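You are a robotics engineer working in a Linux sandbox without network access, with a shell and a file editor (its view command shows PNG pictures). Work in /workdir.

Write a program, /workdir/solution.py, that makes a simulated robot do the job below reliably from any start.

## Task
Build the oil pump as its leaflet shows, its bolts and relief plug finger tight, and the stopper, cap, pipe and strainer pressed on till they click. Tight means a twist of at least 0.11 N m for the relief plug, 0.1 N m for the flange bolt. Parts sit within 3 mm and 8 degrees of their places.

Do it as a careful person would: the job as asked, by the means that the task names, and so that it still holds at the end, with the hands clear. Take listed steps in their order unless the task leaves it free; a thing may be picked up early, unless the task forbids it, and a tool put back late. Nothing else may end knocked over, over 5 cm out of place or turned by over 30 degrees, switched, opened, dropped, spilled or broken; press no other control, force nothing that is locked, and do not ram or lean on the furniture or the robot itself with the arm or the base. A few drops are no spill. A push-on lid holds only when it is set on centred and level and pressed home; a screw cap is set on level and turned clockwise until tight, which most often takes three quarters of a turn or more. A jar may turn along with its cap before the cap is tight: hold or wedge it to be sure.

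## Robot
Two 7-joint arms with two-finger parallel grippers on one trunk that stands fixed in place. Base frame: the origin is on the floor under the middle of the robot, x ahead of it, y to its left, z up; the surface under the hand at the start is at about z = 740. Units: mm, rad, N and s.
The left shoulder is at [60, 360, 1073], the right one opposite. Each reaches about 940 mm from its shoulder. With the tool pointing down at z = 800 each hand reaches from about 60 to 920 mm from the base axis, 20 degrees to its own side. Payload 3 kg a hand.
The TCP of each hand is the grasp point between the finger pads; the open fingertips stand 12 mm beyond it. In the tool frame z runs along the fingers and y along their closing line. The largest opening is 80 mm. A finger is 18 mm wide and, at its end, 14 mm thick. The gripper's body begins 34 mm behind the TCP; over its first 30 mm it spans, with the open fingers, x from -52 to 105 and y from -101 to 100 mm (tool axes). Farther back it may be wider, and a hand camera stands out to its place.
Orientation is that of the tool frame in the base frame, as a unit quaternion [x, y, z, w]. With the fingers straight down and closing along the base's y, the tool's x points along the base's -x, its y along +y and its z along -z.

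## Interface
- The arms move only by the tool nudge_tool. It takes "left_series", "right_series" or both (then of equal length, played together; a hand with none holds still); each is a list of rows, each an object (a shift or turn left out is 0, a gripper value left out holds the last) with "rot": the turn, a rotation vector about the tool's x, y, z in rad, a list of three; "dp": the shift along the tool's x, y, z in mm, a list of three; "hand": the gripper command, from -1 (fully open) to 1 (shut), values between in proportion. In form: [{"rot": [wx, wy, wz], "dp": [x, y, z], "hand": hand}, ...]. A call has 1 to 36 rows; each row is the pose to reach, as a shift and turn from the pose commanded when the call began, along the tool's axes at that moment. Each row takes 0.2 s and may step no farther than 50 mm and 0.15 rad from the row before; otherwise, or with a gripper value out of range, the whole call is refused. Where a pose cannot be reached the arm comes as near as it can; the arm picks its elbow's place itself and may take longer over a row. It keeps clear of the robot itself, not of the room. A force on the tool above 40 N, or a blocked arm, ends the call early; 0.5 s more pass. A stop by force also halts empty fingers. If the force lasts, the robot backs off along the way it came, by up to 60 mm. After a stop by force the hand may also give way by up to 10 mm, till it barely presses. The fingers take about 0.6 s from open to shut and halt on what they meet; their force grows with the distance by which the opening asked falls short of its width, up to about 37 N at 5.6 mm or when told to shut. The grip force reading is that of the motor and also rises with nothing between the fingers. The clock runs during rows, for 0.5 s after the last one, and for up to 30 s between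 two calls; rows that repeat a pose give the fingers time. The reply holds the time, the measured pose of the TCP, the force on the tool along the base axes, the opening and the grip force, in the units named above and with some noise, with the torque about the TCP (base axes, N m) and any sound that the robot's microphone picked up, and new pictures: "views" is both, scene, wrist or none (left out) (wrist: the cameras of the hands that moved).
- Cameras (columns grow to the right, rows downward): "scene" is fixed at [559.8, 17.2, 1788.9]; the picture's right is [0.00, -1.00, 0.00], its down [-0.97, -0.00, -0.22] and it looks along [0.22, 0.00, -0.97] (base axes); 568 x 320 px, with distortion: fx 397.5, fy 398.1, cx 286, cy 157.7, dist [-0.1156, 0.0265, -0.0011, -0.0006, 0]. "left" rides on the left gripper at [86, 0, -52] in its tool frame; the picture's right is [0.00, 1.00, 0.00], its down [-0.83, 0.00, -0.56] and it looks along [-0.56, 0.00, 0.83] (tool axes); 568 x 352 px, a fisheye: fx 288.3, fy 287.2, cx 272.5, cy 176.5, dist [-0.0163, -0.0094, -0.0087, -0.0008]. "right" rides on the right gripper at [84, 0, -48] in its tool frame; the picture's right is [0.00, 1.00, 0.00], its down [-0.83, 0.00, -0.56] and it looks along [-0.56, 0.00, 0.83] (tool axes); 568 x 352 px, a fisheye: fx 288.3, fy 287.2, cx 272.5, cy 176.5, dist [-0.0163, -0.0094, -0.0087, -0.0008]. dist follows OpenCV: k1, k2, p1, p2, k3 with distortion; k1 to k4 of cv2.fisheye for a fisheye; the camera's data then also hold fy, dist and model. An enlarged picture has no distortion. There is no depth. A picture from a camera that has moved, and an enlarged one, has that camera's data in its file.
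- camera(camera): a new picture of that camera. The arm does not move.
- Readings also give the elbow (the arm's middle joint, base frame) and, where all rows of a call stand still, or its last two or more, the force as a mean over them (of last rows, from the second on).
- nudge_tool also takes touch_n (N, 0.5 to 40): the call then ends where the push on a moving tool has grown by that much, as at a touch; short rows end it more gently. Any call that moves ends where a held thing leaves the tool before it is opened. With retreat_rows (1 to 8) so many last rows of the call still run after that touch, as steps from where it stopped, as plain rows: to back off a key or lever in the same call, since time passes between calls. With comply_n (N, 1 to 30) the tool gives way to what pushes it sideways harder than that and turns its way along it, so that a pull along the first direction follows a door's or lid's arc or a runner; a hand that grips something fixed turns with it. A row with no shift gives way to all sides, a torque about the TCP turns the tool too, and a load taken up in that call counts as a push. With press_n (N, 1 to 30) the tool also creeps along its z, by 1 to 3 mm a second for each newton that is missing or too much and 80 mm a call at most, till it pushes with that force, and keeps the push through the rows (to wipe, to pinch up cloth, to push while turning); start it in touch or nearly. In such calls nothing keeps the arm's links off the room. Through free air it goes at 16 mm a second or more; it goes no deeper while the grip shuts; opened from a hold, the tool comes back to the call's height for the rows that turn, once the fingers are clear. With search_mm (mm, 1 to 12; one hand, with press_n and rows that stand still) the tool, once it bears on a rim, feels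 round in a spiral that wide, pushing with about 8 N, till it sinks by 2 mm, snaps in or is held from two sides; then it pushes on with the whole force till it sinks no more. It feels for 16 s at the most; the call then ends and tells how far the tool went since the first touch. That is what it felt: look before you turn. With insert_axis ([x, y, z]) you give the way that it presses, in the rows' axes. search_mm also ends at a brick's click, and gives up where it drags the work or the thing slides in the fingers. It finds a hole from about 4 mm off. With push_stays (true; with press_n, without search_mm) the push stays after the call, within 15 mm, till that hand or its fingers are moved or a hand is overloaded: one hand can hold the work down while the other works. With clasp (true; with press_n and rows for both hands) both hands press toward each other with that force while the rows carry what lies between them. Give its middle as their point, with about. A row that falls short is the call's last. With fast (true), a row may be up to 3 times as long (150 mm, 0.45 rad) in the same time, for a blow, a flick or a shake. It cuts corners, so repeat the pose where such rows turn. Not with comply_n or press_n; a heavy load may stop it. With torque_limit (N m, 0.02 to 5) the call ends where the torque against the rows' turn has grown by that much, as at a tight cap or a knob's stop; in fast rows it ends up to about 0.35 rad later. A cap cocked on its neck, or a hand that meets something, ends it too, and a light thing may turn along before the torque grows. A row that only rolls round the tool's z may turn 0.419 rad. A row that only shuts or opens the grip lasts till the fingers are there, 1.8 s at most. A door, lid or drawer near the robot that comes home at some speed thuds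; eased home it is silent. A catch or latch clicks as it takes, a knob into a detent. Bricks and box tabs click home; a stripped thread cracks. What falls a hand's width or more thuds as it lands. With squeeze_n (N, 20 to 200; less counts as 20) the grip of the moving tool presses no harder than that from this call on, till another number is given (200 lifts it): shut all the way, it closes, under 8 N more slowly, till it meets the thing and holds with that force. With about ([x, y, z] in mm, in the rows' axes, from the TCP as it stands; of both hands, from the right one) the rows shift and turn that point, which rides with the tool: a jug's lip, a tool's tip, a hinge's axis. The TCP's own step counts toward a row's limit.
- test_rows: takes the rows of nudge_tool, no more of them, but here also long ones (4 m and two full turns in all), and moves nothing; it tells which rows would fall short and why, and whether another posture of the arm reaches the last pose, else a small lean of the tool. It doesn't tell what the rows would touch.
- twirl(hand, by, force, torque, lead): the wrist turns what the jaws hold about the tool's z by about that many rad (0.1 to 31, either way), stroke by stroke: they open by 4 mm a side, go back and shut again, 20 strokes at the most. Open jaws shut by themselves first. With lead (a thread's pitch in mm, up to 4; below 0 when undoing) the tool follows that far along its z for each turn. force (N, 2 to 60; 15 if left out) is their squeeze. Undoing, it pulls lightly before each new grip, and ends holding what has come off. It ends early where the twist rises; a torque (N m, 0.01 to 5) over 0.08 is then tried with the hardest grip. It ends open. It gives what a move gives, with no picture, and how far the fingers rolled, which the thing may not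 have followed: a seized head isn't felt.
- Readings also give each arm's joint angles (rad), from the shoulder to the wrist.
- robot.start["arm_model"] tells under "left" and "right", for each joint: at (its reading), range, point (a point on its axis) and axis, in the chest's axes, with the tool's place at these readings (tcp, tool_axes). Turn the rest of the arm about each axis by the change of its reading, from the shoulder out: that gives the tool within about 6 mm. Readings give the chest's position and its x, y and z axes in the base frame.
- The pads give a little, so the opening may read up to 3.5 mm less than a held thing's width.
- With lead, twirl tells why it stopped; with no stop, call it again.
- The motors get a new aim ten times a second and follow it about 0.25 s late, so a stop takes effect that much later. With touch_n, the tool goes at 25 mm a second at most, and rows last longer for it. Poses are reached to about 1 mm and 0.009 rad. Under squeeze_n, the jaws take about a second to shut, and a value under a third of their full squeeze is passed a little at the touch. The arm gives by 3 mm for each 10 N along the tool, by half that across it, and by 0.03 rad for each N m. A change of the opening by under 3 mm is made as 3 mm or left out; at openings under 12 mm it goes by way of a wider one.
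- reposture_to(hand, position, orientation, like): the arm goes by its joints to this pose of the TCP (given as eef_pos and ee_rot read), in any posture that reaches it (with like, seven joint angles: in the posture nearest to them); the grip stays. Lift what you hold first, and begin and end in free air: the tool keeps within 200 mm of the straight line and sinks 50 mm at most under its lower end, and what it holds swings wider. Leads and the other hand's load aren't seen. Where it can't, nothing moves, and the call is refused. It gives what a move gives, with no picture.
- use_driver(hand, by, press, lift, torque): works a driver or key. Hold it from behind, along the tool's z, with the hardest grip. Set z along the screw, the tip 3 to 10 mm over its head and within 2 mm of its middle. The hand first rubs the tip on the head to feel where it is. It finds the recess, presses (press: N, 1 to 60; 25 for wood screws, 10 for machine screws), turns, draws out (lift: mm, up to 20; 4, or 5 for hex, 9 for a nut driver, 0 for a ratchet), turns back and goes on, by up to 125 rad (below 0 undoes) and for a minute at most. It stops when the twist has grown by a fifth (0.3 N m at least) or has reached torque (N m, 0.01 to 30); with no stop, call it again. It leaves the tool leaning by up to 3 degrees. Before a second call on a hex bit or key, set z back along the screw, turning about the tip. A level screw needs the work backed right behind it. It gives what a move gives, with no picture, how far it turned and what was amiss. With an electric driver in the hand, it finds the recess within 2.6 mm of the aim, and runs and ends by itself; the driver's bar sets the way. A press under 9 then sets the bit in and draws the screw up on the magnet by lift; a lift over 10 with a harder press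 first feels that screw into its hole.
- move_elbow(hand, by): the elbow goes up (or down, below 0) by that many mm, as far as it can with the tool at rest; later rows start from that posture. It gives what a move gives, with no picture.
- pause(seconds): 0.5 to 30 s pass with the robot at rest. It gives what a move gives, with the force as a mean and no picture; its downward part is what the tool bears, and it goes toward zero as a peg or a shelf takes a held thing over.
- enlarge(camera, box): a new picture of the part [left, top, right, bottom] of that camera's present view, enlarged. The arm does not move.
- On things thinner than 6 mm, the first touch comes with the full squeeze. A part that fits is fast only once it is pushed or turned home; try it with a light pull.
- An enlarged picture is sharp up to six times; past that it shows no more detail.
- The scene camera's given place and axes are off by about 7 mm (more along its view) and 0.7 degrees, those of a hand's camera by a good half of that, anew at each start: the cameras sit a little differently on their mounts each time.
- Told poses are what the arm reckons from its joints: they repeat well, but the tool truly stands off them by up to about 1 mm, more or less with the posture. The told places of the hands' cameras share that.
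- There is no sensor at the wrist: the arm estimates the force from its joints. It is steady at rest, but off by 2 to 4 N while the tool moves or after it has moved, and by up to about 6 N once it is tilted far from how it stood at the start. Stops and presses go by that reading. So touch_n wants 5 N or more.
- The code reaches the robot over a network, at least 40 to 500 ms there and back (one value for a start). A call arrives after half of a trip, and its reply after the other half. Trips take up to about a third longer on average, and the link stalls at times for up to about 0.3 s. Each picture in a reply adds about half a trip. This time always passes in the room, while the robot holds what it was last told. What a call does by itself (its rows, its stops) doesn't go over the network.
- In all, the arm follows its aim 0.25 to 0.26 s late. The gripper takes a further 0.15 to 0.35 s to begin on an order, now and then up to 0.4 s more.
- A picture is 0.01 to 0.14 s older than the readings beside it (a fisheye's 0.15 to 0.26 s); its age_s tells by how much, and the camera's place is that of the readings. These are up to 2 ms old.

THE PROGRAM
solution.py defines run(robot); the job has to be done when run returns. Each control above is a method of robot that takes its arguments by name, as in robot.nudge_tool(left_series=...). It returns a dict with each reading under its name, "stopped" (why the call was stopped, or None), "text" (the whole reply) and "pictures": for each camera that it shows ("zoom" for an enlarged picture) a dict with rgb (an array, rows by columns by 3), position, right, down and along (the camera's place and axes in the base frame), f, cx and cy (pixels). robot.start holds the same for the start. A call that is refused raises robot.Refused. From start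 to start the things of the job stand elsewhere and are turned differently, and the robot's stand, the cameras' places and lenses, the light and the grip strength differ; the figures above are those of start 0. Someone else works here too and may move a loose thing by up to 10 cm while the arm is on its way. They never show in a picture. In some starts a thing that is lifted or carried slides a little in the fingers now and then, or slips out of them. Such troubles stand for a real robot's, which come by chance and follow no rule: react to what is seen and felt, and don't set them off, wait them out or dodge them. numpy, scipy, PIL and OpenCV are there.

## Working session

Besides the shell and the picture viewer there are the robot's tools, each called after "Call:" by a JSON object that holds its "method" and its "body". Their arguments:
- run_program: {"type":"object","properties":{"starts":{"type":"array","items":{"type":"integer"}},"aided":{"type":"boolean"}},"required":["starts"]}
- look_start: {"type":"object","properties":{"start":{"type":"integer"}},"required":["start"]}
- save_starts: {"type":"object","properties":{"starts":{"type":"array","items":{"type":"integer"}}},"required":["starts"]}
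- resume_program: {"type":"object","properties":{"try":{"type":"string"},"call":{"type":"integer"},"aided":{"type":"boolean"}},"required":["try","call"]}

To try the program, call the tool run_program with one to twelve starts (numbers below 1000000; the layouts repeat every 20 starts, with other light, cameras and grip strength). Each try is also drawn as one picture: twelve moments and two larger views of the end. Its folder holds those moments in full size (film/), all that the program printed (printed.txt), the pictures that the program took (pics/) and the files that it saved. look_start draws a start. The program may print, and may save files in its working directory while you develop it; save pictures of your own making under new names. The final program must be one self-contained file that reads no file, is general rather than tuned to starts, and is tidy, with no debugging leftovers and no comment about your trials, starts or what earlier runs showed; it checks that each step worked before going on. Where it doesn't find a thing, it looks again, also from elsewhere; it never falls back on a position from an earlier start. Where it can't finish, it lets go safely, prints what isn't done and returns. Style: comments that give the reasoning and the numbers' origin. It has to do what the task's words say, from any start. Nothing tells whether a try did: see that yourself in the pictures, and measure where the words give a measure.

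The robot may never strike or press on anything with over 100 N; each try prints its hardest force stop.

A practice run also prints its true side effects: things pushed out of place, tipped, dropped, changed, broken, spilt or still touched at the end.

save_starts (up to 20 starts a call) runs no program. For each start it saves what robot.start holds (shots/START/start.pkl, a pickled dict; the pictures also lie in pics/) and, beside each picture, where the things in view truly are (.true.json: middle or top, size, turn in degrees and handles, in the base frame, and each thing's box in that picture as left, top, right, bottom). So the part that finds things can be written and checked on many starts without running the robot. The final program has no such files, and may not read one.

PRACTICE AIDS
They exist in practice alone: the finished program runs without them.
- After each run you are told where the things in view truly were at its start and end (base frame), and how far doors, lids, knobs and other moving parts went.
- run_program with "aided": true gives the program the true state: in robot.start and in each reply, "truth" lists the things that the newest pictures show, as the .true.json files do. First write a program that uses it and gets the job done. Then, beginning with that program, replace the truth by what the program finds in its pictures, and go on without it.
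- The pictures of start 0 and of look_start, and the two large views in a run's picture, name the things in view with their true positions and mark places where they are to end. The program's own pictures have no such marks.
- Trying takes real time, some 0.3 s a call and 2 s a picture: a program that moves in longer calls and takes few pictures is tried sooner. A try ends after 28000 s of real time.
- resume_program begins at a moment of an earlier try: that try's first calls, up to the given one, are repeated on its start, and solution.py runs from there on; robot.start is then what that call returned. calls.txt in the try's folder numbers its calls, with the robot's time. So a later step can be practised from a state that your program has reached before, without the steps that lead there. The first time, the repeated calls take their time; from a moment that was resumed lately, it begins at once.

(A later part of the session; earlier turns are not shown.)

```bash
cd /workdir; sed -n '420,600p' dev/src/h_job.py; cat dev/dbg.py; cat dev/r_27.py; cat dev/r_all.py; cat dev/build.sh dev/final.sh
```

```text
            arm.shift(at - arm.at, 2)
            if apart(arm.at, at) > 0.6:
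                arm.shift(0.7 * (at - arm.at))
            arm.grip(0, squeeze_n=200)
            DEBUG("  shut", final, arm.at - at, arm.gap, arm.yaw, arm.force)
            if final:
                stopped, prised = None, self.snug(arm)
            else:       # 210 degrees is no multiple of 60, so a head that stays behind shows it
                stopped = arm.roll(arm.yaw - 210, sink=part.pitch * 210 / 360, torque_limit=0.3)
            left_at = arm.yaw
            DEBUG("  stroke", arm.yaw, arm.gap, arm.force, arm.reply[arm.side + "_torque"], arm.reply[arm.side + "_joint angles"][6], bool(stopped), TAIL(arm))
            arm.grip(part.width + 5)        # any wider, a finger's crank would graze the long shaft
            arm.shift(at + 16 * UP - arm.at, 2)
            if prised:
                break
        arm.roll(bearing)
        DEBUG("  end", self.read_head(arm, part, bearing + 30).yaw)
        if not prised:
            raise Trouble(f"the {part.name} doesn't come down tight")

    def wrist_for(self, part):
        """The arm to turn a head with, and its lean: one bolt is out of reach for an upright tool,
        and a hand that leans the wrong way would sweep into the long shaft."""
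        relief, seat, options = self.relief(without=part), vec(*part.seat), []
        for arm, lean in product(self.arms, range(16)):
            bearing = arm.bearing(seat)
            axes = attitude(bearing, lean)
            if arm.reaches(seat - 6 * axes[:, 2], bearing, lean, 6):
                rise = max(relief.rise(Pose(seat - 6 * axes[:, 2], axes @ about_z(roll)).of(hand_points(13)), 0)
                           for roll in range(0, 360, 15))
                options.append((lean + 3 * max(0, rise + 1) + 0.01 * apart(arm.shoulder, seat), arm, lean))
        if not options:
            raise Trouble(f"no hand reaches the {part.name}")
        return cheapest(options)[1:]

    def read_head(self, arm, part, latest):
        """Measures a head from just above it; a shaft may hide it from one side."""
        for back in (30, 90, 150):
            arm.roll(latest - back)
            head = self.gauge(part, arm.zoom(vec(*part.seat), 30))
            if head:
                part.pose = head
                return head
        raise Trouble(f"the {part.name} isn't in its seat", vec(*part.seat))

    def snug(self, arm):
        """Turns on in steps so small that the pads never slip over the corners, which could drag the head back.
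        Gives whether the fingers were prised apart: on a bolt 0.9 mm mean a lag of 13 degrees."""
        shut = arm.gap
        for _ in range(6):
            arm.roll(arm.yaw - 12)
            DEBUG("    snug", arm.yaw, arm.gap, arm.reply[arm.side + "_torque"], TAIL(arm))
            if arm.gap > shut + 0.9:
                return True
        return False

    def retrieve(self, part, near):
        """Finds out where the part is after something has gone wrong."""
        if self.holding:
            near = self.put_back()
        elif near is None:
            near = part.pose.at if part.pose else vec(*part.seat)
        part.pose, part.entered = None, False
        self.follow_pump()
        if not (apart(near, part.seat) < 30 and self.inspect(part)):
            part.pose = self.find(part, near)
            part.entered = part.pose is not None and part.in_seat(part.pose)

    def mount(self, part):
        """Puts one part in for good, fetching it anew whenever something goes wrong."""
        trouble = None if part.pose else Trouble(f"the {part.name} isn't in the kit")
        self.tried = []
        for _ in range(14):
            try:
                if trouble:
                    self.retrieve(part, trouble.near)
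                    if not part.pose:
                        break
                if not part.entered:
                    self.bring(part)
                if part.joint == "thread":
                    self.tighten(part)
                elif part.joint == "tight" or part.joint == "snap" and not any(arm.clicked for arm in self.arms):
                    self.press_home(part)
                return
            except Trouble as caught:
                trouble = caught
                print(f"Trying again: {trouble}.")
                DEBUG("LOST", str(trouble), trouble.near)
        raise trouble if part.pose else Trouble(f"the {part.name} is nowhere to be seen")

    def clear_hands(self):
        """Puts back what is still held, or else sets it down where it is, and takes both hands away."""
        with suppress(Trouble):
            if self.holding:
                self.put_back()
        if self.holding:
            arm = self.holding[1].arm
            arm.move(vec(*arm.at[:2], MAT), step=10, touch_n=10)
            self.let_go()
        for arm in self.arms:
            try:
                arm.park()
            except Trouble as trouble:
                print(f"While clearing the hands: {trouble}.")


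def run(robot):
    job, done = Job(robot), 0
    try:
        job.survey()
        for part in job.parts:
            job.mount(part)
            done += 1
        print("The pump is built.")
    except Exception as trouble:        # whatever has gone wrong, the hands have to end empty and clear
        print(f"Stopped: {trouble}.  Not done: {', '.join(part.name for part in job.parts[done:])}.")
    job.clear_hands()


# ---- development only
import pickle, time, os, traceback
np.set_printoptions(precision=1, suppress=True, linewidth=200)
_out = open("out.txt", "w") if os.path.exists("solution.py") and os.getcwd() != "/workdir" else None
_calls = [0]; _t0 = time.time(); _spy = [None]
def DEBUG(*a):
    print(f"[{_calls[0]} {time.time()-_t0:.0f}s]", *[round(float(x), 2) if isinstance(x, (float, np.floating)) else x for x in a], file=_out, flush=True)
def TAIL(arm):
    t = arm.reply["text"].split("chest axes")[1].partition("\n")[2].strip()
    return re.sub(r"stops so far.*|; the commanded pose.*|\(\w+ hand\)", "", t).replace("\n", " ").strip()[:300]
def TRUTH(arm, part, pose):
    w = part.name.replace("flange ", "").replace("relief ", "").split()[0]
    c = arm.frame.of(part.middle(pose))
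    ts = [t for t in (_spy[0].truth() if _spy[0] else []) if w in t["name"] and not (w == "plug" and "plunger" in t["name"])]
    if not ts: return ""
    t = min(ts, key=lambda t: np.linalg.norm(t["centre"] - c))
    return f"T{np.array(t['centre']) - c} {t['tilt']} {t['yaw']}"
class Spy:
    def __init__(self, robot):
        self.r = robot; self.start = robot.start; self.Refused = robot.Refused; self.log = open("texts.txt", "w")
        self.last = None; _spy[0] = self
    def truth(self):
        t = self.last
        return (t.get("things", []) if isinstance(t, dict) else t) or []
    def __getattr__(self, name):
        def call(**k):
            r = getattr(self.r, name)(**k); _calls[0] += 1
            if name in ("camera", "enlarge"): self.last = r.get("truth", self.last)
            self.log.write(f"=== {_calls[0]} {name} { {a: (len(b) if a.endswith('series') else b) for a, b in k.items()} }\n{r['text']}\n"); self.log.flush()
            return r
        return call
def _enc(v): return ("Pose", v.at, v.axes) if isinstance(v, Pose) else v
def _dec(v): return Pose(*v[1:]) if isinstance(v, tuple) and len(v) == 3 and isinstance(v[0], str) else v
def save_state(name, job):
    arms = [{k: _enc(v) for k, v in a.__dict__.items() if k not in ("robot", "reply")} for a in job.arms]
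    pickle.dump((_calls[0], arms, [(_enc(p.pose), p.entered, _enc(p.home)) for p in job.parts], job.fixtures), open(f"state_{name}.pkl", "wb"))
    DEBUG("state", name)
def load_state(robot, path):
    job = Job.__new__(Job); job.parts = kit(); job.holding = None; job.tried = []; job.arms = []
    _calls[0], arms, parts, job.fixtures = pickle.load(open(path, "rb"))
    for d in arms:
        a = Arm.__new__(Arm); a.__dict__.update({k: _dec(v) for k, v in d.items()}); a.robot = robot; a.settled = False
        if robot: a.read(robot.start)
        job.arms.append(a)
    for p, (pose, entered, *home) in zip(job.parts, parts): p.pose, p.entered, p.home = _dec(pose), entered, _dec(home[0] if home else pose)
    return job
def start_no():
    return int(re.search(r"start(\d+)", os.getcwd()).group(1))
def inject(job, names, seed):
    """drops the named parts once, on the move, somewhere along their first carry"""
    rng = np.random.default_rng(seed); todo = set(names); send = Arm.send; carry = Job.carry; armed = [None]
    def my_carry(self, *a):
        n = self.holding[0].name
        if n in todo: todo.discard(n); armed[0] = n
        return carry(self, *a)
    def my_send(self, rows, **o):
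        if armed[0] and job.holding and job.holding[1].arm is self and len(rows) > 6:
            k = int(rng.integers(1, len(rows))); n = armed[0]; armed[0] = None; total = len(rows)
            rows = [dict(r, **(grip_order(min(80, self.gap + 9)) if i >= k else {})) for i, r in enumerate((rows + rows[-1:] * 3)[:k + 3])]
            send(self, rows, **o)
            DEBUG("INJECT", n, k, total, self.at)
            send(self, [dict(dp=(UP * 25 @ self.tool.axes).tolist())]); send(self, [grip_order(0)] * 2)
            return dict(self.reply, stopped="injected")
        return send(self, rows, **o)
    Arm.send = my_send; Job.carry = my_carry
def dev_run(robot, resume=None, first=0, last=19, skip=(), hook=None, go_on=False):
    robot = Spy(robot)
    job = load_state(robot, resume) if resume else Job(robot)
    try:
        if not resume:
            job.survey(); job.arms[0].settled = False; job.arms[0].settle(); save_state("0", job)
        if hook: hook(job)
        for k, part in enumerate(job.parts):
            if first <= k < last and k not in skip:
                try:
                    job.mount(part)
                except Exception as e:
                    DEBUG("FAILED", part.name, traceback.format_exc()[-700:]); print("FAILED", part.name, e)
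                    if not go_on or k in (0, 1, 2, 3, 7, 8): break
                    job.clear_hands()
                job.arms[0].settled = False; job.arms[0].settle(); save_state(str(k + 1), job)
        DEBUG("END")
    except Exception as e:
        DEBUG("FAILED", traceback.format_exc()[-900:]); print("FAILED", e)
    job.clear_hands()
def slide(job, amounts):
    """the part is taken so much higher than the program believes"""
    take = Job.take; lower = Job.lower; trim = Arm.trim; d = [0]
    def my_take(self, part, grip):
        d[0] = amounts.pop(part.name, 0) if part.pose.lean < 5 else 0
        s = d[0]; grip.at = grip.at + UP * s
        take(self, part, grip)
        if s:
            DEBUG("SLIDE", part.name, s); grip.at = grip.at - UP * s; self.holding[2].at += UP * s @ grip.arm.tool.axes
    Job.take = my_take
def run(robot):
    n = start_no()
    S = {112: {"short gear": 12, "long gear": 15, "cover": 7, "pipe": 14, "cap": 6, "strainer": 6, "relief plug": 5},
         113: {"short gear": 8, "long gear": 11, "dowel 1": 4, "relief plunger": 4, "relief spring": 4, "pipe": 9, "sprocket": 5, "stopper": 5, "collar": 4, "flange bolt 2": 4},
         114: {"short gear": 13, "long gear": 18, "pipe": 16, "cover": 5}}.get(n, {})
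    names = {115: ["short gear", "long gear", "gasket", "cover"], 116: ["short gear", "long gear", "gasket", "cover"],
             117: ["short gear", "long gear", "gasket", "cover"], 118: ["short gear", "long gear", "gasket", "cover"],
             119: ["short gear", "long gear", "gasket", "cover"], 120: ["short gear", "long gear", "gasket", "cover"]}.get(n, [])
    def hook(job):
        Job.tighten = lambda self, part: None
        slide(job, S); inject(job, names, n)
    dev_run(robot, skip=[9, 11, 12] + ([4, 5] if names else []), last=9 if names else 19, hook=hook, go_on=True)
def run(robot): dev_run(robot)
#!/bin/bash
# usage: build.sh [extra dev files]
cd /workdir; cat dev/src/*.py dev/dbg.py "$@" > solution.py; cat dev/src/*.py dev/dbg.py > dev/sol.py; python3 -c "import ast;ast.parse(open('solution.py').read())"
#!/bin/bash
# clean build: dev/src without the DEBUG lines
cd /workdir; cat dev/src/*.py | grep -v '^\s*DEBUG(' > ${1:-solution.py}
python3 -c "import ast,sys;ast.parse(open('${1:-solution.py}').read())"; grep -n 'DEBUG\|TRUTH\|TAIL' ${1:-solution.py}; awk 'length>120{print FILENAME": "FNR": "length}' ${1:-solution.py}; wc -l ${1:-solution.py}
```

```bash
cd /workdir; cat dev/src/d_arm.py; cat dev/src/f_kit.py
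```

```text
# ------------------------------------------------------------------ arms

def attitude(yaw, tilt):
    """Tool axes: fingers down, the camera looking towards yaw, then the fingertips swung
    that way by tilt.  The pads stay vertical, so upright parts can be held at any tilt."""
    return about_z(yaw) @ about_y(-tilt) @ np.diag([-1.0, 1, -1])


def finger_drop(tilt):
    """How far the lowest corner of a finger (12 beyond the TCP, 18 wide) lies under the TCP."""
    return 12 * np.cos(np.radians(tilt)) + 9 * abs(np.sin(np.radians(tilt)))


def grip_order(gap):
    return {} if gap is None else dict(hand=float(np.clip(1 - gap / 40, -1, 1)))


class Arm:
    """One arm with its camera.  It reckons in the base frame at first, and after its calibration in
    the pump's frame as its own joints and camera measure it, which takes out their steady errors."""

    def __init__(self, robot, side):
        self.robot, self.side = robot, side
        self.outward = 1 if side == "left" else -1
        model = robot.start["arm_model"][side]
        shoulder, elbow, wrist, last = np.array(model["point"])[[1, 3, 5, 6]]
        self.shoulder = shoulder + robot.start["chest position"]
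        self.stretch = np.linalg.norm(elbow - shoulder) + np.linalg.norm(wrist - elbow)
        self.wrist_aside = np.linalg.norm(np.cross(wrist - last, model["axis"][6]))
        self.wrist_back = abs((wrist - model["tcp"]) @ model["axis"][6])
        self.frame, self.fix = Pose(np.zeros(3)), np.zeros(6)
        self.clicked, self.settled = False, True
        self.read(robot.start)
        self.wide = robot.start["pictures"][side]
        self.mount = View(self.wide, self.fix, self.frame).told.seen_from(self.tool)

    def rebase(self, frame):
        self.frame, self.shoulder = frame, frame.local(self.frame.of(self.shoulder))
        self.read(self.reply)

    def read(self, reply):
        def get(name):
            return np.array(reply[f"{self.side}_{name}"], float)
        self.tool = Pose(get("eef_pos"), Rotation.from_quat(get("ee_rot")).as_matrix()).seen_from(self.frame)
        self.gap, self.force, axes = float(get("finger_gap")), get("wrist_force") @ self.frame.axes, self.tool.axes
        # The last joint tells which way round the hand has come to its yaw.
        rough = self.bearing(self.at) + self.outward * np.degrees(get("joint angles")[6])
        self.yaw = rough + wrap(np.degrees(np.arctan2(-axes[0, 1], axes[1, 1])) - rough)
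        self.tilt = np.degrees(np.arctan2(axes[:, 2] @ heading(self.yaw), -axes[2, 2]))
        self.clicked |= bool(re.search("heard.*(snap|click)", reply.get("text", "")))
        self.reply = reply
        return reply

    @property
    def at(self):
        return self.tool.at.copy()

    def bearing(self, point):
        return np.degrees(np.arctan2(*(point - self.shoulder)[1::-1]))

    def spare_reach(self, at, yaw, tilt):
        """How far the arm is from being stretched."""
        along = attitude(yaw, tilt)[:, 2]
        v = at - self.wrist_back * along - self.shoulder
        return self.stretch - np.hypot(np.linalg.norm(np.cross(v, along)) - self.wrist_aside, v @ along)

    def reaches(self, at, yaw, tilt, spare):
        """Whether there is that much reach to spare, and 15 degrees of the last joint's range."""
        return -105 < self.outward * (self.bearing(at) - yaw) < 190 and self.spare_reach(at, yaw, tilt) > spare

    def send(self, rows, **options):
        self.settled = False
        try:
            return self.read(self.robot.nudge_tool(**{f"{self.side}_series": rows}, **options))
        except self.robot.Refused as refusal:
            raise Trouble(f"a move of the {self.side} hand was refused ({refusal})") from None

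    def turn_to(self, yaw, tilt):
        return Rotation.from_matrix(self.tool.axes.T @ attitude(yaw, tilt)).as_rotvec()

    def follow(self, stations, gap=None, step=40, **options):
        """Moves through stations (x, y, z, yaw, tilt) at step mm a row.  Gives why it was stopped, or None."""
        path = [np.r_[self.at, self.yaw, self.tilt]]
        for station in stations:
            way = station - path[-1]
            count = int(max(np.linalg.norm(way[:3]) / step, np.hypot(*way[3:]) / 8.2)) + 1     # 0.15 rad a row
            path += list(np.linspace(path[-1], station, count + 1)[1:])
        # Twenty rows to a call keep its turn under half a circle, where a rotation vector is unambiguous.
        for chunk in np.array_split(path[1:], (len(path) + 18) // 20):
            rows = [dict(dp=self.tool.local(p[:3]).tolist(), rot=self.turn_to(*p[3:]).tolist(), **grip_order(gap))
                    for p in chunk]
            first = np.array(rows[0]["rot"])        # longer than planned if the tool stands askew
            lead_in = np.linspace(0, 1, int(np.linalg.norm(first) / 0.149) + 2)[1:-1]
            reply = self.send([dict(rot=(share * first).tolist()) for share in lead_in] + rows, **options)
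            if reply["stopped"] or "out of reach" in reply["text"]:
                break
        return reply["stopped"]

    def move(self, at, yaw=None, tilt=None, **options):
        return self.follow([np.r_[at, self.yaw if yaw is None else yaw, self.tilt if tilt is None else tilt]],
                           **options)

    def go(self, at, yaw=None, tilt=None, **options):
        """A straight move through free air that has to arrive."""
        for _ in range(2):
            stopped = self.move(at, yaw, tilt, **options)
            if not stopped and np.linalg.norm(self.at - at) < 6:
                return
        raise Trouble(f"the {self.side} hand didn't get to {np.round(at)}: {stopped or 'out of reach'}")

    def park(self, aside=300):
        """Goes up, then at least so far aside, where it hinders neither the other arm nor its camera's view."""
        x, y, z = self.frame.of(self.at)
        if abs(x - 620) > 10 or y * self.outward < aside - 10 or z < 950:
            rest = self.frame.local(vec(620, aside * self.outward, 960))
            self.go(vec(*self.at[:2], max(self.at[2], rest[2] - 30)))
            self.go(rest, -self.frame.yaw, 0, gap=80)

    def shift(self, way, count=1, **options):
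        """Shifts the tool's aim, whatever load holds the tool itself off it."""
        return self.send([dict(dp=(share * way @ self.tool.axes).tolist())
                          for share in np.linspace(0, 1, count + 1)[1:]], **options)["stopped"]

    def roll(self, yaw, sink=0.0, **options):
        """Rolls about the tool's own axis, at the 0.419 rad a row that this allows, and sinks along it."""
        turn = np.radians(self.yaw - yaw)
        return self.send([dict(rot=[0, 0, share * turn], dp=[0, 0, share * sink])
                          for share in np.linspace(0, 1, int(abs(turn) / 0.418) + 2)[1:]], **options)["stopped"]

    def trim(self, at, yaw, tilt, tolerance=0.45):
        """Small corrections until the tool stands within the tolerance.  Friction in the joints
        leaves it some 0.3 mm off its aim at random, so only part of each error is taken up."""
        for attempt in range(4):
            miss, turn = at - self.at, self.turn_to(yaw, tilt)
            if np.hypot(*miss[:2]) < tolerance + 0.08 * attempt and abs(miss[2]) < 1 and np.linalg.norm(turn) < 0.01:
                return
            gain = 0.9 if np.linalg.norm(miss) > 1.5 else 0.6
            self.send([dict(dp=(gain * miss @ self.tool.axes).tolist(), rot=(0.6 * turn).tolist())])

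    def grip(self, gap, **options):
        self.send([grip_order(gap)] * 2, **options)

    def push(self, force, down_to):
        """Presses straight down in small steps until there is a click, the force is reached or the TCP is
        down to that height, then takes the load off.  The arm gives outward as well as upward (0.12 mm/N),
        which would cock a pin in its hole, so each step also draws back and takes up any side force."""
        start, idle, outward = self.at, self.force, heading(self.bearing(self.at))
        aim = start
        for _ in range(24):
            load = self.force - idle
            DEBUG("    push", self.at - start, load)
            if self.clicked or load[2] > force or self.at[2] < down_to:
                break
            step = vec(*(0.7 * (start - self.at + 0.15 * load) - 0.45 * outward)[:2], -1.8)
            aim = aim + step
            if self.shift(step):
                return          # stopped by force: the robot gives way by itself
        self.shift(self.at - aim, 2)

    def settle(self):
        """The arm follows its aim 0.25 s late and a picture is up to 0.26 s older than its
        camera's told place, so the half second at the end of a move isn't enough."""
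        if not self.settled:
            self.read(self.robot.pause(seconds=0.5))
        self.settled = True

    def look(self):
        self.settle()
        return View(self.robot.camera(camera=self.side)["pictures"][self.side], self.fix, self.frame)

    def zoom(self, point, half):
        """An enlarged picture of what lies within half (mm) of point."""
        self.settle()
        local = self.tool.carry(self.mount).carry(Pose(np.zeros(3)).moved(self.fix)).local(point)
        size = np.array(self.wide["rgb"].shape[1::-1])
        reach = np.clip(self.wide["f"] * half / np.linalg.norm(local), 30, 170)
        middle = np.clip(lens(self.wide, local), reach, size - reach)
        box = [int(v) for v in (*(middle - reach), *(middle + reach))]
        return View(self.robot.enlarge(camera=self.side, box=box)["pictures"]["zoom"], self.fix, self.frame)


# ------------------------------------------------------------------ the kit

@dataclass(eq=False)
class Part:
    """Levels are those of the part's top, in the pump's frame."""
    name: str
    shape: object
    floor: float            # the level of what it stands in or on in the kit
    height: float           # how much of it shows there
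    width: float            # between the pads
    bite: float             # how far the fingertips go below its top
    seat: tuple             # where its top belongs
    rest: float             # the level to which it goes in without force
    sure: float             # the level under which it is guided and may be let go
    joint: str = "loose"    # or "tight", "snap", "thread"
    pitch: float = 0.0
    home: Pose = None       # where it was first seen
    pose: Pose = None       # where it was last seen
    entered: bool = False
    doubts: int = 0         # how many searches for it have ended without a clear sighting

    @property
    def hidden(self):
        return self.shape in (PLUNGER, SPRING)

    @property
    def flat(self):
        return isinstance(self.shape, Plate)

    def middle(self, pose):
        return pose.of((0, 0, -self.shape.length / 2))

    def depth(self, pose):
        """How far below its top its edges can be counted on to show."""
        return self.height if pose.lean < 30 else np.inf

    def in_seat(self, pose):
        """Whether it is in its seat: right down if it goes in loosely, else far enough to be pressed or screwed."""
        highest = self.seat[2] + 1.8 if self.joint == "loose" else self.sure + 1
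        return (apart(pose.at, self.seat) < 2 and self.seat[2] - 2 < pose.at[2] < highest
                and pose.lean < (2 if self.flat else 6))


def kit():
    """The parts in the leaflet's order.  The short gear goes before the long one, whose shaft would be in the way."""
    return [
        Part("short gear", SHORT_GEAR, TRAY, 42, 12, 17, (0, -GEAR_OFFSET, 20), 20, 26),
        Part("long gear", LONG_GEAR, TRAY, 82, 12, 22, (0, GEAR_OFFSET, 60), 60, 66),
        *[Part(f"dowel {k}", DOWEL, TRAY, 15, 8, 8, (*hole, 11.5), 15, 20.5, "tight")
          for k, hole in enumerate(DOWEL_HOLES, 1)],
        Part("relief plunger", PLUNGER, TRAY, 16, 14, 8, (*TOWER, -10), 31, 38.5),
        Part("relief spring", SPRING, TRAY, 17, 12, 8, (*TOWER, 13), 31, 39.5),
        Part("relief plug", PLUG, TRAY, 14, 19, 9.5, (*TOWER, 34.8), 40.5, 41.5, "thread", 1.5),
        Part("gasket", GASKET, RAILS, 2, 38, 5, (0, 0, 2.2), 7, 8.5),
        Part("cover", COVER, MAT, 26, 60, 11, (0, 0, 28), 28, 31),
        *[Part(f"flange bolt {k}", BOLT, TRAY, 25, 13, 7.5, (*hole, 25), 32.7, 40, "thread", 1.25)
          for k, hole in enumerate(BOLT_HOLES, 1)],
        Part("stopper", STOPPER, TRAY, 12, 18, 9, (*OUTLET, 32), 33, 35.5, "snap"),
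        Part("collar", COLLAR, MAT, 10, 22, 8, (0, GEAR_OFFSET, 38.5), 38.5, 55),
        Part("sprocket", SPROCKET, MAT, 11, 43, 9, (0, GEAR_OFFSET, 49.4), 49.4, 56),
        Part("cap", CAP, MAT, 14, 20, 11, (0, GEAR_OFFSET, 64.2), 65.2, 70, "snap"),
        Part("pipe", PIPE, TRAY, 61, 16, 20, (*INLET, 77.3), 78.3, 81.5, "snap"),
        Part("strainer", STRAINER, MAT, 23.8, 44.4, 11, (*INLET, 90.7), 91.7, 95, "snap"),
    ]


# ------------------------------------------------------------------ room to move

@lru_cache(maxsize=None)
def hand_points(gap):
    """A lattice that fills the hand at this opening, in tool axes."""
    g = gap / 2
    boxes = [
        ((-9, g, -8), (9, g + 14, 12)),                 # finger
        ((-10.5, g + 4, -20), (10.5, g + 21, -8)),      # its crank
        ((-10.5, g + 10, -34), (10.5, g + 26, -20)),
        ((-18, 0, -70), (18, 101, -34)),                # body
        ((-52, 0, -80), (-18, 18, -44)),                # box on its back
        ((62, 0, -70), (115, 17, -34)),                 # camera
        ((-55, 0, -190), (55, 55, -100)),               # wrist
    ]
    spacings = (4, 5, 5, 7, 7, 7, 18)                   # no obstacle is thinner than a dowel
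    half = np.vstack([list(product(*(np.linspace(a, b, int(np.ceil((b - a) / spacing)) + 1) for a, b in zip(*box))))
                      for box, spacing in zip(boxes, spacings)])
    return np.vstack([half, half * (1, -1, 1)])


def block(x, y, z):
    return np.array(list(product(x, y, [z])), float)


# The body, the relief tower, the web between them and the base plate.
PUMP = [BODY.skin, TOWER_SHAPE.skin + (*TOWER, TOWER_TOP), block((-7, 7), (-90, -55), -8),
        block((-65, 65), (-121, 78), BASE)]


class Relief:
    """The height of everything on the table, in cells of a mm.  Things are given as clouds of points."""
    corner = vec(-330, -600)

    def __init__(self, floor, things):
        heights = np.full((600, 1200), floor, np.float32)
        slices = [(level, p[p[:, 2] > level - 0.3, :2])
                  for p in things for level in np.unique(np.round(2 * p[:, 2])) / 2]
        for level, points in sorted(slices, key=lambda s: s[0]):
            if level > floor:
                cells = np.int32(np.round(points - self.corner))[:, ::-1]
                cv2.fillConvexPoly(heights, cv2.convexHull(np.ascontiguousarray(cells)), float(level))
        self.widened = {0: heights}

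    def under(self, points, margin=0):
        """The greatest height within margin of each point."""
        if margin not in self.widened:
            disc = cv2.getStructuringElement(cv2.MORPH_ELLIPSE, (2 * margin + 1,) * 2)
            self.widened[margin] = cv2.dilate(self.widened[0], disc)
        cells = np.clip(np.round(points[..., :2] - self.corner), 0, (599, 1199)).astype(int)
        return self.widened[margin][cells[..., 0], cells[..., 1]]

    def rise(self, points, margin):
        """By how much the points have to go up to be clear; negative if they are."""
        return np.max(self.under(points, margin) - points[..., 2])


def strain(arm, relief, at, yaw, tilt, gap):
    """How awkward a pose of the hand is, and how much higher it has to stay to touch nothing.
    The weights put room beside the hand first, then a clear view, spare reach and an upright tool."""
    if not arm.reaches(at, yaw, tilt, 12):
        return np.inf, 0.0
    tool = Pose(at, attitude(yaw, tilt))
    hand = tool.of(hand_points(gap))
    shy = max(0.0, relief.rise(hand, 0) + 0.8)
    crowding = sum(np.clip(relief.rise(hand, margin) - shy, 0, 4) for margin in (1, 3, 6, 10))
    blind = relief.rise(tool.of(np.linspace((14, 0, 0), arm.mount.at, 25)), 3) > shy
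    spare = min(arm.spare_reach(at, yaw, tilt), 35)
    return 2.5 * crowding + 12 * blind - 0.4 * spare + 0.5 * abs(tilt) + 0.04 * abs(yaw - arm.bearing(at)), shy
```

```bash
cd /workdir; ls runs | tail -30; grep -n "LOST\|FAILED\|state\|PUMP" runs/027_start112/out.txt | head -50
```

```text
023_start75
023_start76
023_start77
023_start78
023_start79
023_start80
023_start81
024_start100
024_start101
024_start102
024_start103
024_start104
024_start105
024_start106
024_start107
024_start108
024_start109
024_start110
024_start111
025_start101
026_start101
027_start112
027_start113
027_start114
027_start115
027_start116
027_start117
027_start118
027_start119
027_start120
35:[77 191s] state 0
48:[98 234s] state 1
61:[117 276s] state 2
100:[169 389s] state 3
138:[223 510s] state 4
150:[248 556s] state 5
161:[271 591s] state 6
169:[282 612s] LOST the relief plug slipped out of the fingers [-36.9 253.4  16.1]
182:[325 717s] state 7
194:[348 768s] LOST the gasket isn't in its seat [0.  0.  2.2]
197:[359 783s] LOST the left hand didn't get to [ 42.   6. 150.]: out of reach None
200:[369 797s] LOST the left hand didn't get to [ 42.   6. 150.]: out of reach None
203:[379 812s] LOST the left hand didn't get to [ 42.   6. 150.]: out of reach None
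206:[389 826s] LOST the left hand didn't get to [ 42.   6. 150.]: out of reach None
209:[399 840s] LOST the left hand didn't get to [ 42.   6. 150.]: out of reach None
212:[409 853s] LOST the left hand didn't get to [ 42.   6. 150.]: out of reach None
215:[419 867s] LOST the left hand didn't get to [ 42.   6. 150.]: out of reach None
218:[429 880s] LOST the left hand didn't get to [ 42.   6. 150.]: out of reach None
221:[439 893s] LOST the left hand didn't get to [ 42.   6. 150.]: out of reach None
224:[449 906s] LOST the left hand didn't get to [ 42.   6. 150.]: out of reach None
227:[459 920s] LOST the left hand didn't get to [ 42.   6. 150.]: out of reach None
230:[469 934s] LOST the left hand didn't get to [ 42.   6. 150.]: out of reach None
233:[479 948s] LOST the left hand didn't get to [ 42.   6. 150.]: out of reach None
234:[479 948s] FAILED gasket Traceback (most recent call last):
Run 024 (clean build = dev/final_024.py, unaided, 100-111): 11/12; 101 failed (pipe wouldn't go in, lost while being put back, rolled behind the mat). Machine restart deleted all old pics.
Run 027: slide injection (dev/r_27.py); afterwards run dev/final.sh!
```

```bash
cd /workdir; sed -n '183,200p' runs/027_start112/out.txt; echo ------; grep -n -A200 "state 8" runs/027_start118/out.txt | head -90; cat dev/pics.py; cat dev/ed.py
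```

```text
[325 718s] gasket plan 0 right 89.84 12 [0.  0.  8.6] 5.0 38 True [0. 0. 7.] 90.0 12.0
[330 725s]   glance 0.92 [1.2 0.5 0. ]
[333 727s]   glance 0.88 [1.1 0.5 0. ]
[333 727s]   both 0.89 [1.1 0.5 0.1] 0.17 T[-0.3  0.7  0.2] 0 -90.0
[334 728s]   lower 8 False [-0.3  0.2 -0.1] [ 0.7 -0.4  0.8] 47.0
[335 733s]   grip [-0.3  0.3 -0.1] 37.3 [ 0.8 -0.4  0.7]
[339 745s]   in hand 0.58 -0.09 37.3 T[-0.1  0.6 -0.8] 0 -90.0
[340 755s]   lower 8 True [ 0.1 -0.3  0.8] [-0.6  0.7 -1.2] 37.3
[340 755s]   set in 6.79 [ 0.1 -0.3] [-0.6  0.7 -1.2] 37.3
[344 762s]   gauge gasket 0.28 0.35 6.81 -1.09 2.78 T[-0.2  0.8 -0.1] 5 -90.0
[348 768s]   gauge gasket 0.64 0.81 7.64 -0.37 5.51 T[-0.2  0.8 -0.9] 5 -90.0
[348 768s] LOST the gasket isn't in its seat [0.  0.  2.2]
[351 771s]   pump 0.09 [-25.9 100.5   0. ] -3.51
[354 775s]   gauge gasket 0.64 0.77 7.26 -0.48 5.48 T[-0.2  0.8 -0.6] 5 -90.0
[359 783s] LOST the left hand didn't get to [ 42.   6. 150.]: out of reach None
[363 789s]   pump 0.1 [74.8 91.2  0. ] 23.29
[366 793s]   gauge gasket 0.78 0.77 8.16 -0.03 4.86 T[-0.2  0.8 -1.5] 5 -90.0
[369 797s] LOST the left hand didn't get to [ 42.   6. 150.]: out of reach None
------
192:[412 2233s] state 8
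193-[412 2233s] cover plan 0 right -0.72 15 [0.  0.  2.9] 11.0 60 True [ 0.  0. 28.] -0.0 15.0
194-[415 2237s]   glance 0.68 [1.2 0.6 0. ]
195-[418 2240s]   glance 0.61 [2.2 0.5 0. ]
196-[418 2240s]   both 0.75 [0.9 0.6 0.4] 0.67 T[-0.2  0.4 -0.1] 0 -90.0
197-[419 2242s]   lower 8 False [ 0.2 -0.1  1. ] [-0.6 -0.   0. ] 69.5
198-[420 2248s]   grip [ 0.1 -0.4  0.8] 59.3 [ 0.2 -0.8 -1.1]
199-[421 2251s] LOST the cover slipped out of the fingers [  55.3 -218.    -4.1]
200-[426 2257s]   pump 0.44 [-1.1  0.4  2.2] -0.05
201-[446 2339s]   examined 0.62 [  56.2 -218.6  -23.9] 0.43 0.75 [  55.1 -217.9  -23.8] 0.0 165.66 True T[0.4 0.  0.6] 0 -90.0
202-[446 2340s] cover plan 0 right 0.21 15 [0.  0.  2.9] 11.0 60 True [ 0.  0. 28.] 0.0 15.0
203-[449 2345s]   glance 0.75 [0.2 0.3 0. ]
204-[452 2348s]   glance 0.63 [ 1.2 -0.2  0. ]
205-[452 2348s]   both 0.7 [0.  0.1 0.4] -0.02 T[-0.   0.2 -0.3] 0 -90.0
206-[453 2349s]   lower 8 False [ 0.1 -0.1  0. ] [0.5 0.  0.9] 69.0
207-[454 2354s]   grip [-0.   0.2 -0.5] 59.3 [-0.6 -0.2  1.5]
208-[458 2367s] INJECT cover 14 15 [-0.4 -0.5 99.6]
209-[460 2369s] LOST the cover slipped out of the fingers [ -0.4  -0.9 122.4]
210-[463 2372s]   pump 0.08 [-51.1 -15.6   2.2] 29.93
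211-[466 2375s]   gauge cover 0.08 0.07 28.24 -1.84 0.0 T[-0.  -1.  47.6] 7 -91.0
212-[486 2438s]   examined 0.77 [ 0.4 -3.1 74.8] 7.16 0.8 [ 0.1 -2.6 75. ] 7.41 -89.7 True T[-0.2 -0.   0.7] 7 -91.0
213-[486 2438s] cover plan 0 left -0.79 4 [0.  0.  1.6] 11.0 60 True [ 0.  0. 28.] -0.0 4.14
214-[489 2442s]   glance 0.8 [ 0.3 -0.   0. ]
215-[492 2444s]   glance 0.7 [ 0.1 -0.1  0. ]
216-[492 2444s]   both 0.75 [ 0.3 -0.  -0.1] 0.01 T[-0.5  0.   0.8] 7 -91.0
217-[493 2446s]   lower 8 False [ 0.1 -0.9 -0.5] [ 0.4 -1.4  0.1] 68.8
218-[496 2449s]   grip [-0.4  0.4  0.1] 59.8 [ 0.1 -1.9  1. ]
219-[501 2456s]   in hand 0.19 -2.98 59.8 T[-0.7 -1.4 -2.3] 5 -90.0
220-[502 2461s]   lower 8 True [ 0.2 -0.8 49.3] [ 1.6 -2.3 -0.2] 59.8
221-[503 2465s]   lower 14 True [ 0.6 -0.9 49.3] [ 1.1 -3.2 -0.9] 59.8
222-[504 2508s]   searched 74.89 [ 3.8 -1.6] [-1.5 -1.2 -0.5] stopped in row 4 : it sank and bears again, or is held from two sides
223-[504 2508s]   set in 74.89 [ 3.8 -1.6] [-1.5 -1.2 -0.5] 59.6
224-[510 2522s]   in hand 0.16 -2.98 59.6 T[-1.4 -1.  -3.6] 3 -90.0
225-[511 2532s]   lower 8 True [ 0.5 -0.4 35.2] [ 1.  -1.1 -2.7] 59.3
226-[512 2541s]   lower 14 True [ 0.4 -0.3 26.5] [ 1.5 -2.3 -3. ] 59.3
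227-[513 2566s]   searched 31.7 [1.1 0.2] [ 1.  -1.9  0.2] stopped in row 4 : it sank and bears again, or is held from two sides
228-[513 2566s]   set in 31.7 [1.1 0.2] [ 1.  -1.9  0.2] 59.3
229-[514 2576s] LOST the cover won't go in None
230-[520 2590s]   lower 8 False [ 0.1  0.3 -0.3] [ 0.8 -1.4 -2.9] 59.3
231-[525 2599s]   pump 0.68 [-83.5 -33.6   2.2] 22.9
232-[531 2610s]   PUMP MOVED 0.79 [-83.4 -33.9   0. ] 22.89
233-[534 2615s]   gauge cover 0.08 0.13 26.09 -2.41 0.0 T[83.5 33.7  1.7] 1 -90.0
234-[556 2670s]   examined 0.61 [91.9 -1.8 26.8] 1.49 0.67 [91.  -1.2 26.7] 0.96 -6.23 True T[-0.7 -0.3  1.1] 1 -90.0
235-[556 2670s] cover plan 0 left -22.89 0 [0. 0. 1.] 11.0 60 True [ 0.  0. 28.] -180.0 0.92
236-[559 2676s]   glance 0.65 [ 0.1 -0.2  0. ]
237-[562 2679s]   glance 0.45 [ 0.3 -0.4  0. ]
238-[562 2679s]   both 0.64 [-0.1 -0.1  0.4] -0.04 T[-0.6 -0.2  0.7] 1 -90.0
239-[563 2680s]   lower 8 False [-0.3 -0.8 -0.5] [-0.2 -2.1 -0.6] 69.0
240-[565 2687s]   grip [ 0.2  0.3 -0.2] 59.3 [-0.5 -1.9 -0.2]
241-[573 2721s]   in hand 0.3 -0.48 59.3 T[-0.1 -1.   0.1] 3 113.0
242-[574 2729s]   lower 8 False [ 0.1 -0.8  0.8] [ 0.5 -0.9 -2.6] 59.3
243-[574 2729s]   set in 27.8 [ 0.1 -0.8] [ 0.5 -0.9 -2.6] 59.3
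244-[578 2737s]   gauge cover 0.07 0.09 25.77 0.45 0.0 T[-14.5  -4.3 -41. ] 6 112.0
245-[582 2742s]   gauge cover 0.08 0.09 26.81 0.3 0.0 T[-14.5  -4.3 -42. ] 6 112.0
246-[582 2742s] LOST the cover isn't in its seat [ 0.  0. 28.]
247-[585 2745s]   pump 0.55 [87.9 -0.1  2.2] -22.76
248-[594 2764s]   gauge cover 0.08 0.07 29.72 1.14 0.0 T[-14.5  -4.3 -44.9] 6 112.0
249-[614 2817s]   examined 0.61 [-15.7   3.7 -17. ] 6.94 0.73 [-15.9   3.  -15.9] 6.16 156.97 False T[-0.1 -0.9  0.7] 6 112.0
250-[620 2833s]   examined 0.54 [91.9 -0.4 13.1] 1.49 0.5 [90.6 -1.  13.6] 0.0 108.67 True T[-98.5 -38.4 -28.8] 6 112.0
251-[626 2847s]   examined 0.45 [ 0.   0.  23.5] 0.0 0.61 [-15.8   3.1 -16.3] 6.12 155.86 False T[-0.2 -1.   1. ] 6 112.0
252-[658 2944s]   examined 0.22 [ 50.  -33.3  25. ] 4.09 0.12 [171.5 -15.9 -29.5] 42.97 -12.69 True T[-170.1  -54.4   10.8] 6 112.0
253-[676 3015s]   examined 0.26 [ 41.3 -67.3  26.8] 4.93 0.13 [106.9  13.4 -10.9] 30.13 71.48 True T[-108.5  -51.5   -6. ] 6 112.0
254-[708 3114s]   examined 0.29 [-8.3 79.2 60.1] 10.99 0.31 [-14.9   5.8 -19.6] 8.81 117.12 False T[-0.  -2.6  4.2] 6 112.0
255-[740 3210s]   examined 0.21 [ -41.1 -171.6   66.8] 6.17 0.1 [ -63.3 -122.1   96.9] 42.0 -95.75 True T[  -0.9  124.4 -115.4] 6 112.0
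256-[772 3305s]   examined 0.24 [  2.7 204.4  83.9] 3.98 0.18 [ 53.7 -44.  -44.4] 41.07 -52.67 False T[-73.7  11.3  26. ] 6 112.0
257-[772 3305s] cover plan 0 left -202.86 0 [0. 0. 1.] 11.0 60 True [ 0.  0. 28.] -180.0 0.0
258-[776 3314s]   glance 0.44 [-0.   0.1  0. ]
259-[779 3317s]   glance 0.34 [-0.2 -0.2  0. ]
260-[779 3317s]   both 0.39 [-0.2 -0.1  0. ] -0.03 T[-98.4 -38.3 -28.8] 6 112.0
261-[780 3325s]   lower 8 True [-0.4  0.1 11.5] [-0.7 -1.8 -0.3] 69.0
262-[781 3340s]   lower 14 True [ 0.5 -0.6 11.3] [ 0.2 -0.5  0. ] 69.0
263-[782 3341s] LOST the fingers met something at the cover [90.6 -1.  13.6]
264-[786 3347s]   pump 0.58 [88.3  0.   2.2] -22.95
265-[795 3364s] LOST the left hand didn't get to [ 81. -46. 150.]: out of reach None
266-[799 3370s]   pump 0.58 [88.4 -0.1  2.2] -22.91
267-[808 3386s]   gauge cover 0.07 0.09 31.5 3.4 0.0 T[-14.5  -4.3 -46.7] 6 112.0
268-[828 3454s]   examined 0.63 [-16.1   3.8 -17.1] 6.7 0.71 [-15.9   2.9 -15.9] 5.99 156.89 False T[-0.1 -0.9  0.6] 6 112.0
269-[834 3472s]   examined 0.54 [91.5 -0.4 13.3] 0.86 0.48 [90.4 -1.  13.8] 0.0 -85.34 True T[-98.3 -38.4 -29. ] 6 112.0
270-[840 3489s]   examined 0.45 [ 0.   0.  23.5] 0.0 0.54 [-15.7   3.1 -16.1] 6.28 155.54 False T[-0.3 -1.1  0.9] 6 112.0
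271-[875 3598s]   examined 0.22 [ 48.7 -34.1  25.9] 4.15 0.12 [127.5 -35.4   0.6] 45.96 -32.78 True T[-136.6  -22.6  -19.7] 6 112.0
272-[919 3754s]   examined 0.26 [-9.6 83.6 63.2] 12.37 0.79 [-16.2   3.2 -16.5] 6.15 154.82 False T[ 0.2 -1.   1.2] 6 112.0
273-[951 3859s]   examined 0.25 [ -50.  -208.8   88.1] 10.45 0.12 [ -23.5 -120.6   70.1] 14.32 89.68 True T[-40.8 119.  -85.7] 6 112.0
274-[957 3873s]   examined 0.21 [  28.9 -195.6   84.9] 4.08 0.08 [  28.5 -226.5   89.2] 7.86 -22.12 True T[-126.7  193.5 -104.6] 6 112.0
275-[989 3971s]   examined 0.22 [ 18.5 186.2  78.3] 8.1 0.19 [ 24.9  25.4 -11.7] 57.29 -26.81 True T[-16.8 -38.1  -9.5] 6 112.0
276-[989 3971s] cover plan 0 left -202.85 0 [0. 0. 1.] 11.0 60 True [ 0.  0. 28.] -180.0 -0.0
277-[993 3979s]   glance 0.44 [ 0.1 -0.   0. ]
278-[996 3982s]   glance 0.33 [ 0.1 -0.2  0. ]
279-[996 3982s]   both 0.4 [ 0.1 -0.  -0.1] -0.01 T[-98.4 -38.4 -28.9] 6 112.0
280-[997 3990s]   lower 8 True [ 0.2 -1.  11.1] [ 0.5 -2.1 -0.7] 69.0
281-[998 4002s]   lower 14 True [-0.  -0.2 11.3] [-0.3 -1.6  1.4] 69.0
# usage: pics.py RUN cols scale call...   (montage of the pictures taken at/just before these calls; a-b = all between)
import sys,glob,os,re
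from PIL import Image, ImageDraw
def table(run):
    run=glob.glob(f'/workdir/runs/{run}*')[0] if not os.path.isdir(run) else run
    calls=[int(l.split()[1]) for l in open(run+'/texts.txt') if re.match(r'=== \d+ (enlarge|camera)',l)]
    files=[f for f in sorted(glob.glob(run+'/pics/*.png'),key=lambda f:int(os.path.basename(f).split('_')[0])) if not os.path.basename(f).startswith('000')]
    return dict(zip(calls,files[-len(calls):]))
if __name__=='__main__':
    T=table(sys.argv[1]); cols=int(sys.argv[2]); sc=float(sys.argv[3]); sel=[]
    for a in sys.argv[4:]:
        if '-' in a: lo,hi=map(int,a.split('-')); sel+=[c for c in T if lo<=c<=hi]
        else: sel.append(max(c for c in T if c<=int(a)))
    w=int(568*sc); W=Image.new('RGB',(w*min(cols,len(sel)),w*((len(sel)+cols-1)//cols)))
    for k,c in enumerate(sel):
        i=Image.open(T[c]).convert('RGB'); i=i.resize((int(i.width*sc),int(i.height*sc)),Image.LANCZOS)
        ImageDraw.Draw(i).text((3,3),str(c),fill=(255,0,255)); W.paste(i,(w*(k%cols),w*(k//cols)))
    W.save('/workdir/m0.png')
def sub(name, *pairs):
    import glob
    f = glob.glob(f'/workdir/dev/src/{name}*')[0]; t = open(f).read()
    for a, b in zip(pairs[::2], pairs[1::2]):
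        assert t.count(a) == 1, (f, t.count(a), a[:80])
        t = t.replace(a, b)
    open(f, 'w').write(t)
def between(name, a, b, new):
    """replaces from the start of a up to the start of b (None: the end)"""
    import glob
    f = glob.glob(f'/workdir/dev/src/{name}*')[0]; t = open(f).read()
    assert t.count(a) == 1, (f, t.count(a), a)
    i = t.index(a); j = t.index(b, i + 1) if b else len(t)
    open(f, 'w').write(t[:i] + new + t[j:])
```

```bash
cd /workdir; ls runs/027_start112/pics | sed -n '1,1000p' | grep png | tr '\n' ' ' | tail -c 1500; echo; sed -n '325,360p' runs/027_start112/calls.txt | cut -c1-160
```

```text
000_left.png 000_right.png 000_scene.png 006_left.png 007_zoom.png 011_zoom.png 015_zoom.png 019_zoom.png 023_zoom.png 027_zoom.png 030_zoom.png 032_left.png 039_zoom.png 043_zoom.png 047_zoom.png 050_zoom.png 054_zoom.png 058_zoom.png 059_right.png 066_right.png 067_zoom.png 068_zoom.png 069_zoom.png 070_zoom.png 071_zoom.png 072_zoom.png 073_zoom.png 075_zoom.png 076_zoom.png 082_left.png 083_zoom.png 084_zoom.png 085_zoom.png 086_zoom.png 087_zoom.png 088_zoom.png 089_zoom.png 090_zoom.png 091_zoom.png 096_zoom.png 100_zoom.png 109_zoom.png 116_zoom.png 121_zoom.png 124_zoom.png 131_zoom.png 138_zoom.png 143_zoom.png 146_zoom.png 154_zoom.png 169_zoom.png 195_zoom.png 201_zoom.png 204_zoom.png 213_zoom.png 227_zoom.png 253_zoom.png 258_zoom.png 261_zoom.png 270_zoom.png 280_zoom.png 286_zoom.png 289_zoom.png 298_zoom.png 305_zoom.png 311_zoom.png 314_zoom.png 321_zoom.png 325_left.png 326_zoom.png 327_zoom.png 328_zoom.png 329_zoom.png 330_zoom.png 331_zoom.png 332_zoom.png 333_zoom.png 334_zoom.png 337_zoom.png 340_zoom.png 344_zoom.png 347_zoom.png 356_zoom.png 363_zoom.png 369_zoom.png 372_zoom.png 379_zoom.png 384_zoom.png 388_zoom.png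 391_zoom.png 394_zoom.png 404_zoom.png 407_zoom.png 415_zoom.png 418_zoom.png 425_zoom.png 428_zoom.png 436_zoom.png 439_zoom.png 446_zoom.png 450_zoom.png 457_zoom.png 460_zoom.png 468_zoom.png 471_zoom.png 478_zoom.png 481_zoom.png 489_zoom.png 492_zoom.png 499_zoom.png 502_zoom.png 510_zoom.png 513_zoom.png 520_zoom.png 523_zoom.png 
325 439.8 s pause
326 441.1 s nudge_tool
327 443.7 s nudge_tool
328 447.9 s nudge_tool
329 449.0 s pause
330 449.2 s enlarge
331 450.5 s nudge_tool
332 451.6 s pause
333 451.8 s enlarge
334 453.2 s nudge_tool
335 454.8 s nudge_tool
336 456.0 s nudge_tool
337 460.0 s nudge_tool
338 461.2 s pause
339 461.3 s enlarge
340 465.8 s nudge_tool
341 467.2 s nudge_tool
342 468.2 s nudge_tool
343 469.5 s pause
344 469.6 s enlarge
345 471.0 s nudge_tool
346 474.0 s nudge_tool
347 475.1 s pause
348 475.2 s enlarge
349 477.4 s nudge_tool
350 478.5 s pause
351 478.7 s enlarge
352 480.9 s nudge_tool
353 482.0 s pause
354 482.1 s enlarge
355 483.2 s nudge_tool
356 485.9 s nudge_tool
357 489.5 s nudge_tool
358 492.7 s nudge_tool
359 493.5 s nudge_tool
360 496.7 s nudge_tool
```

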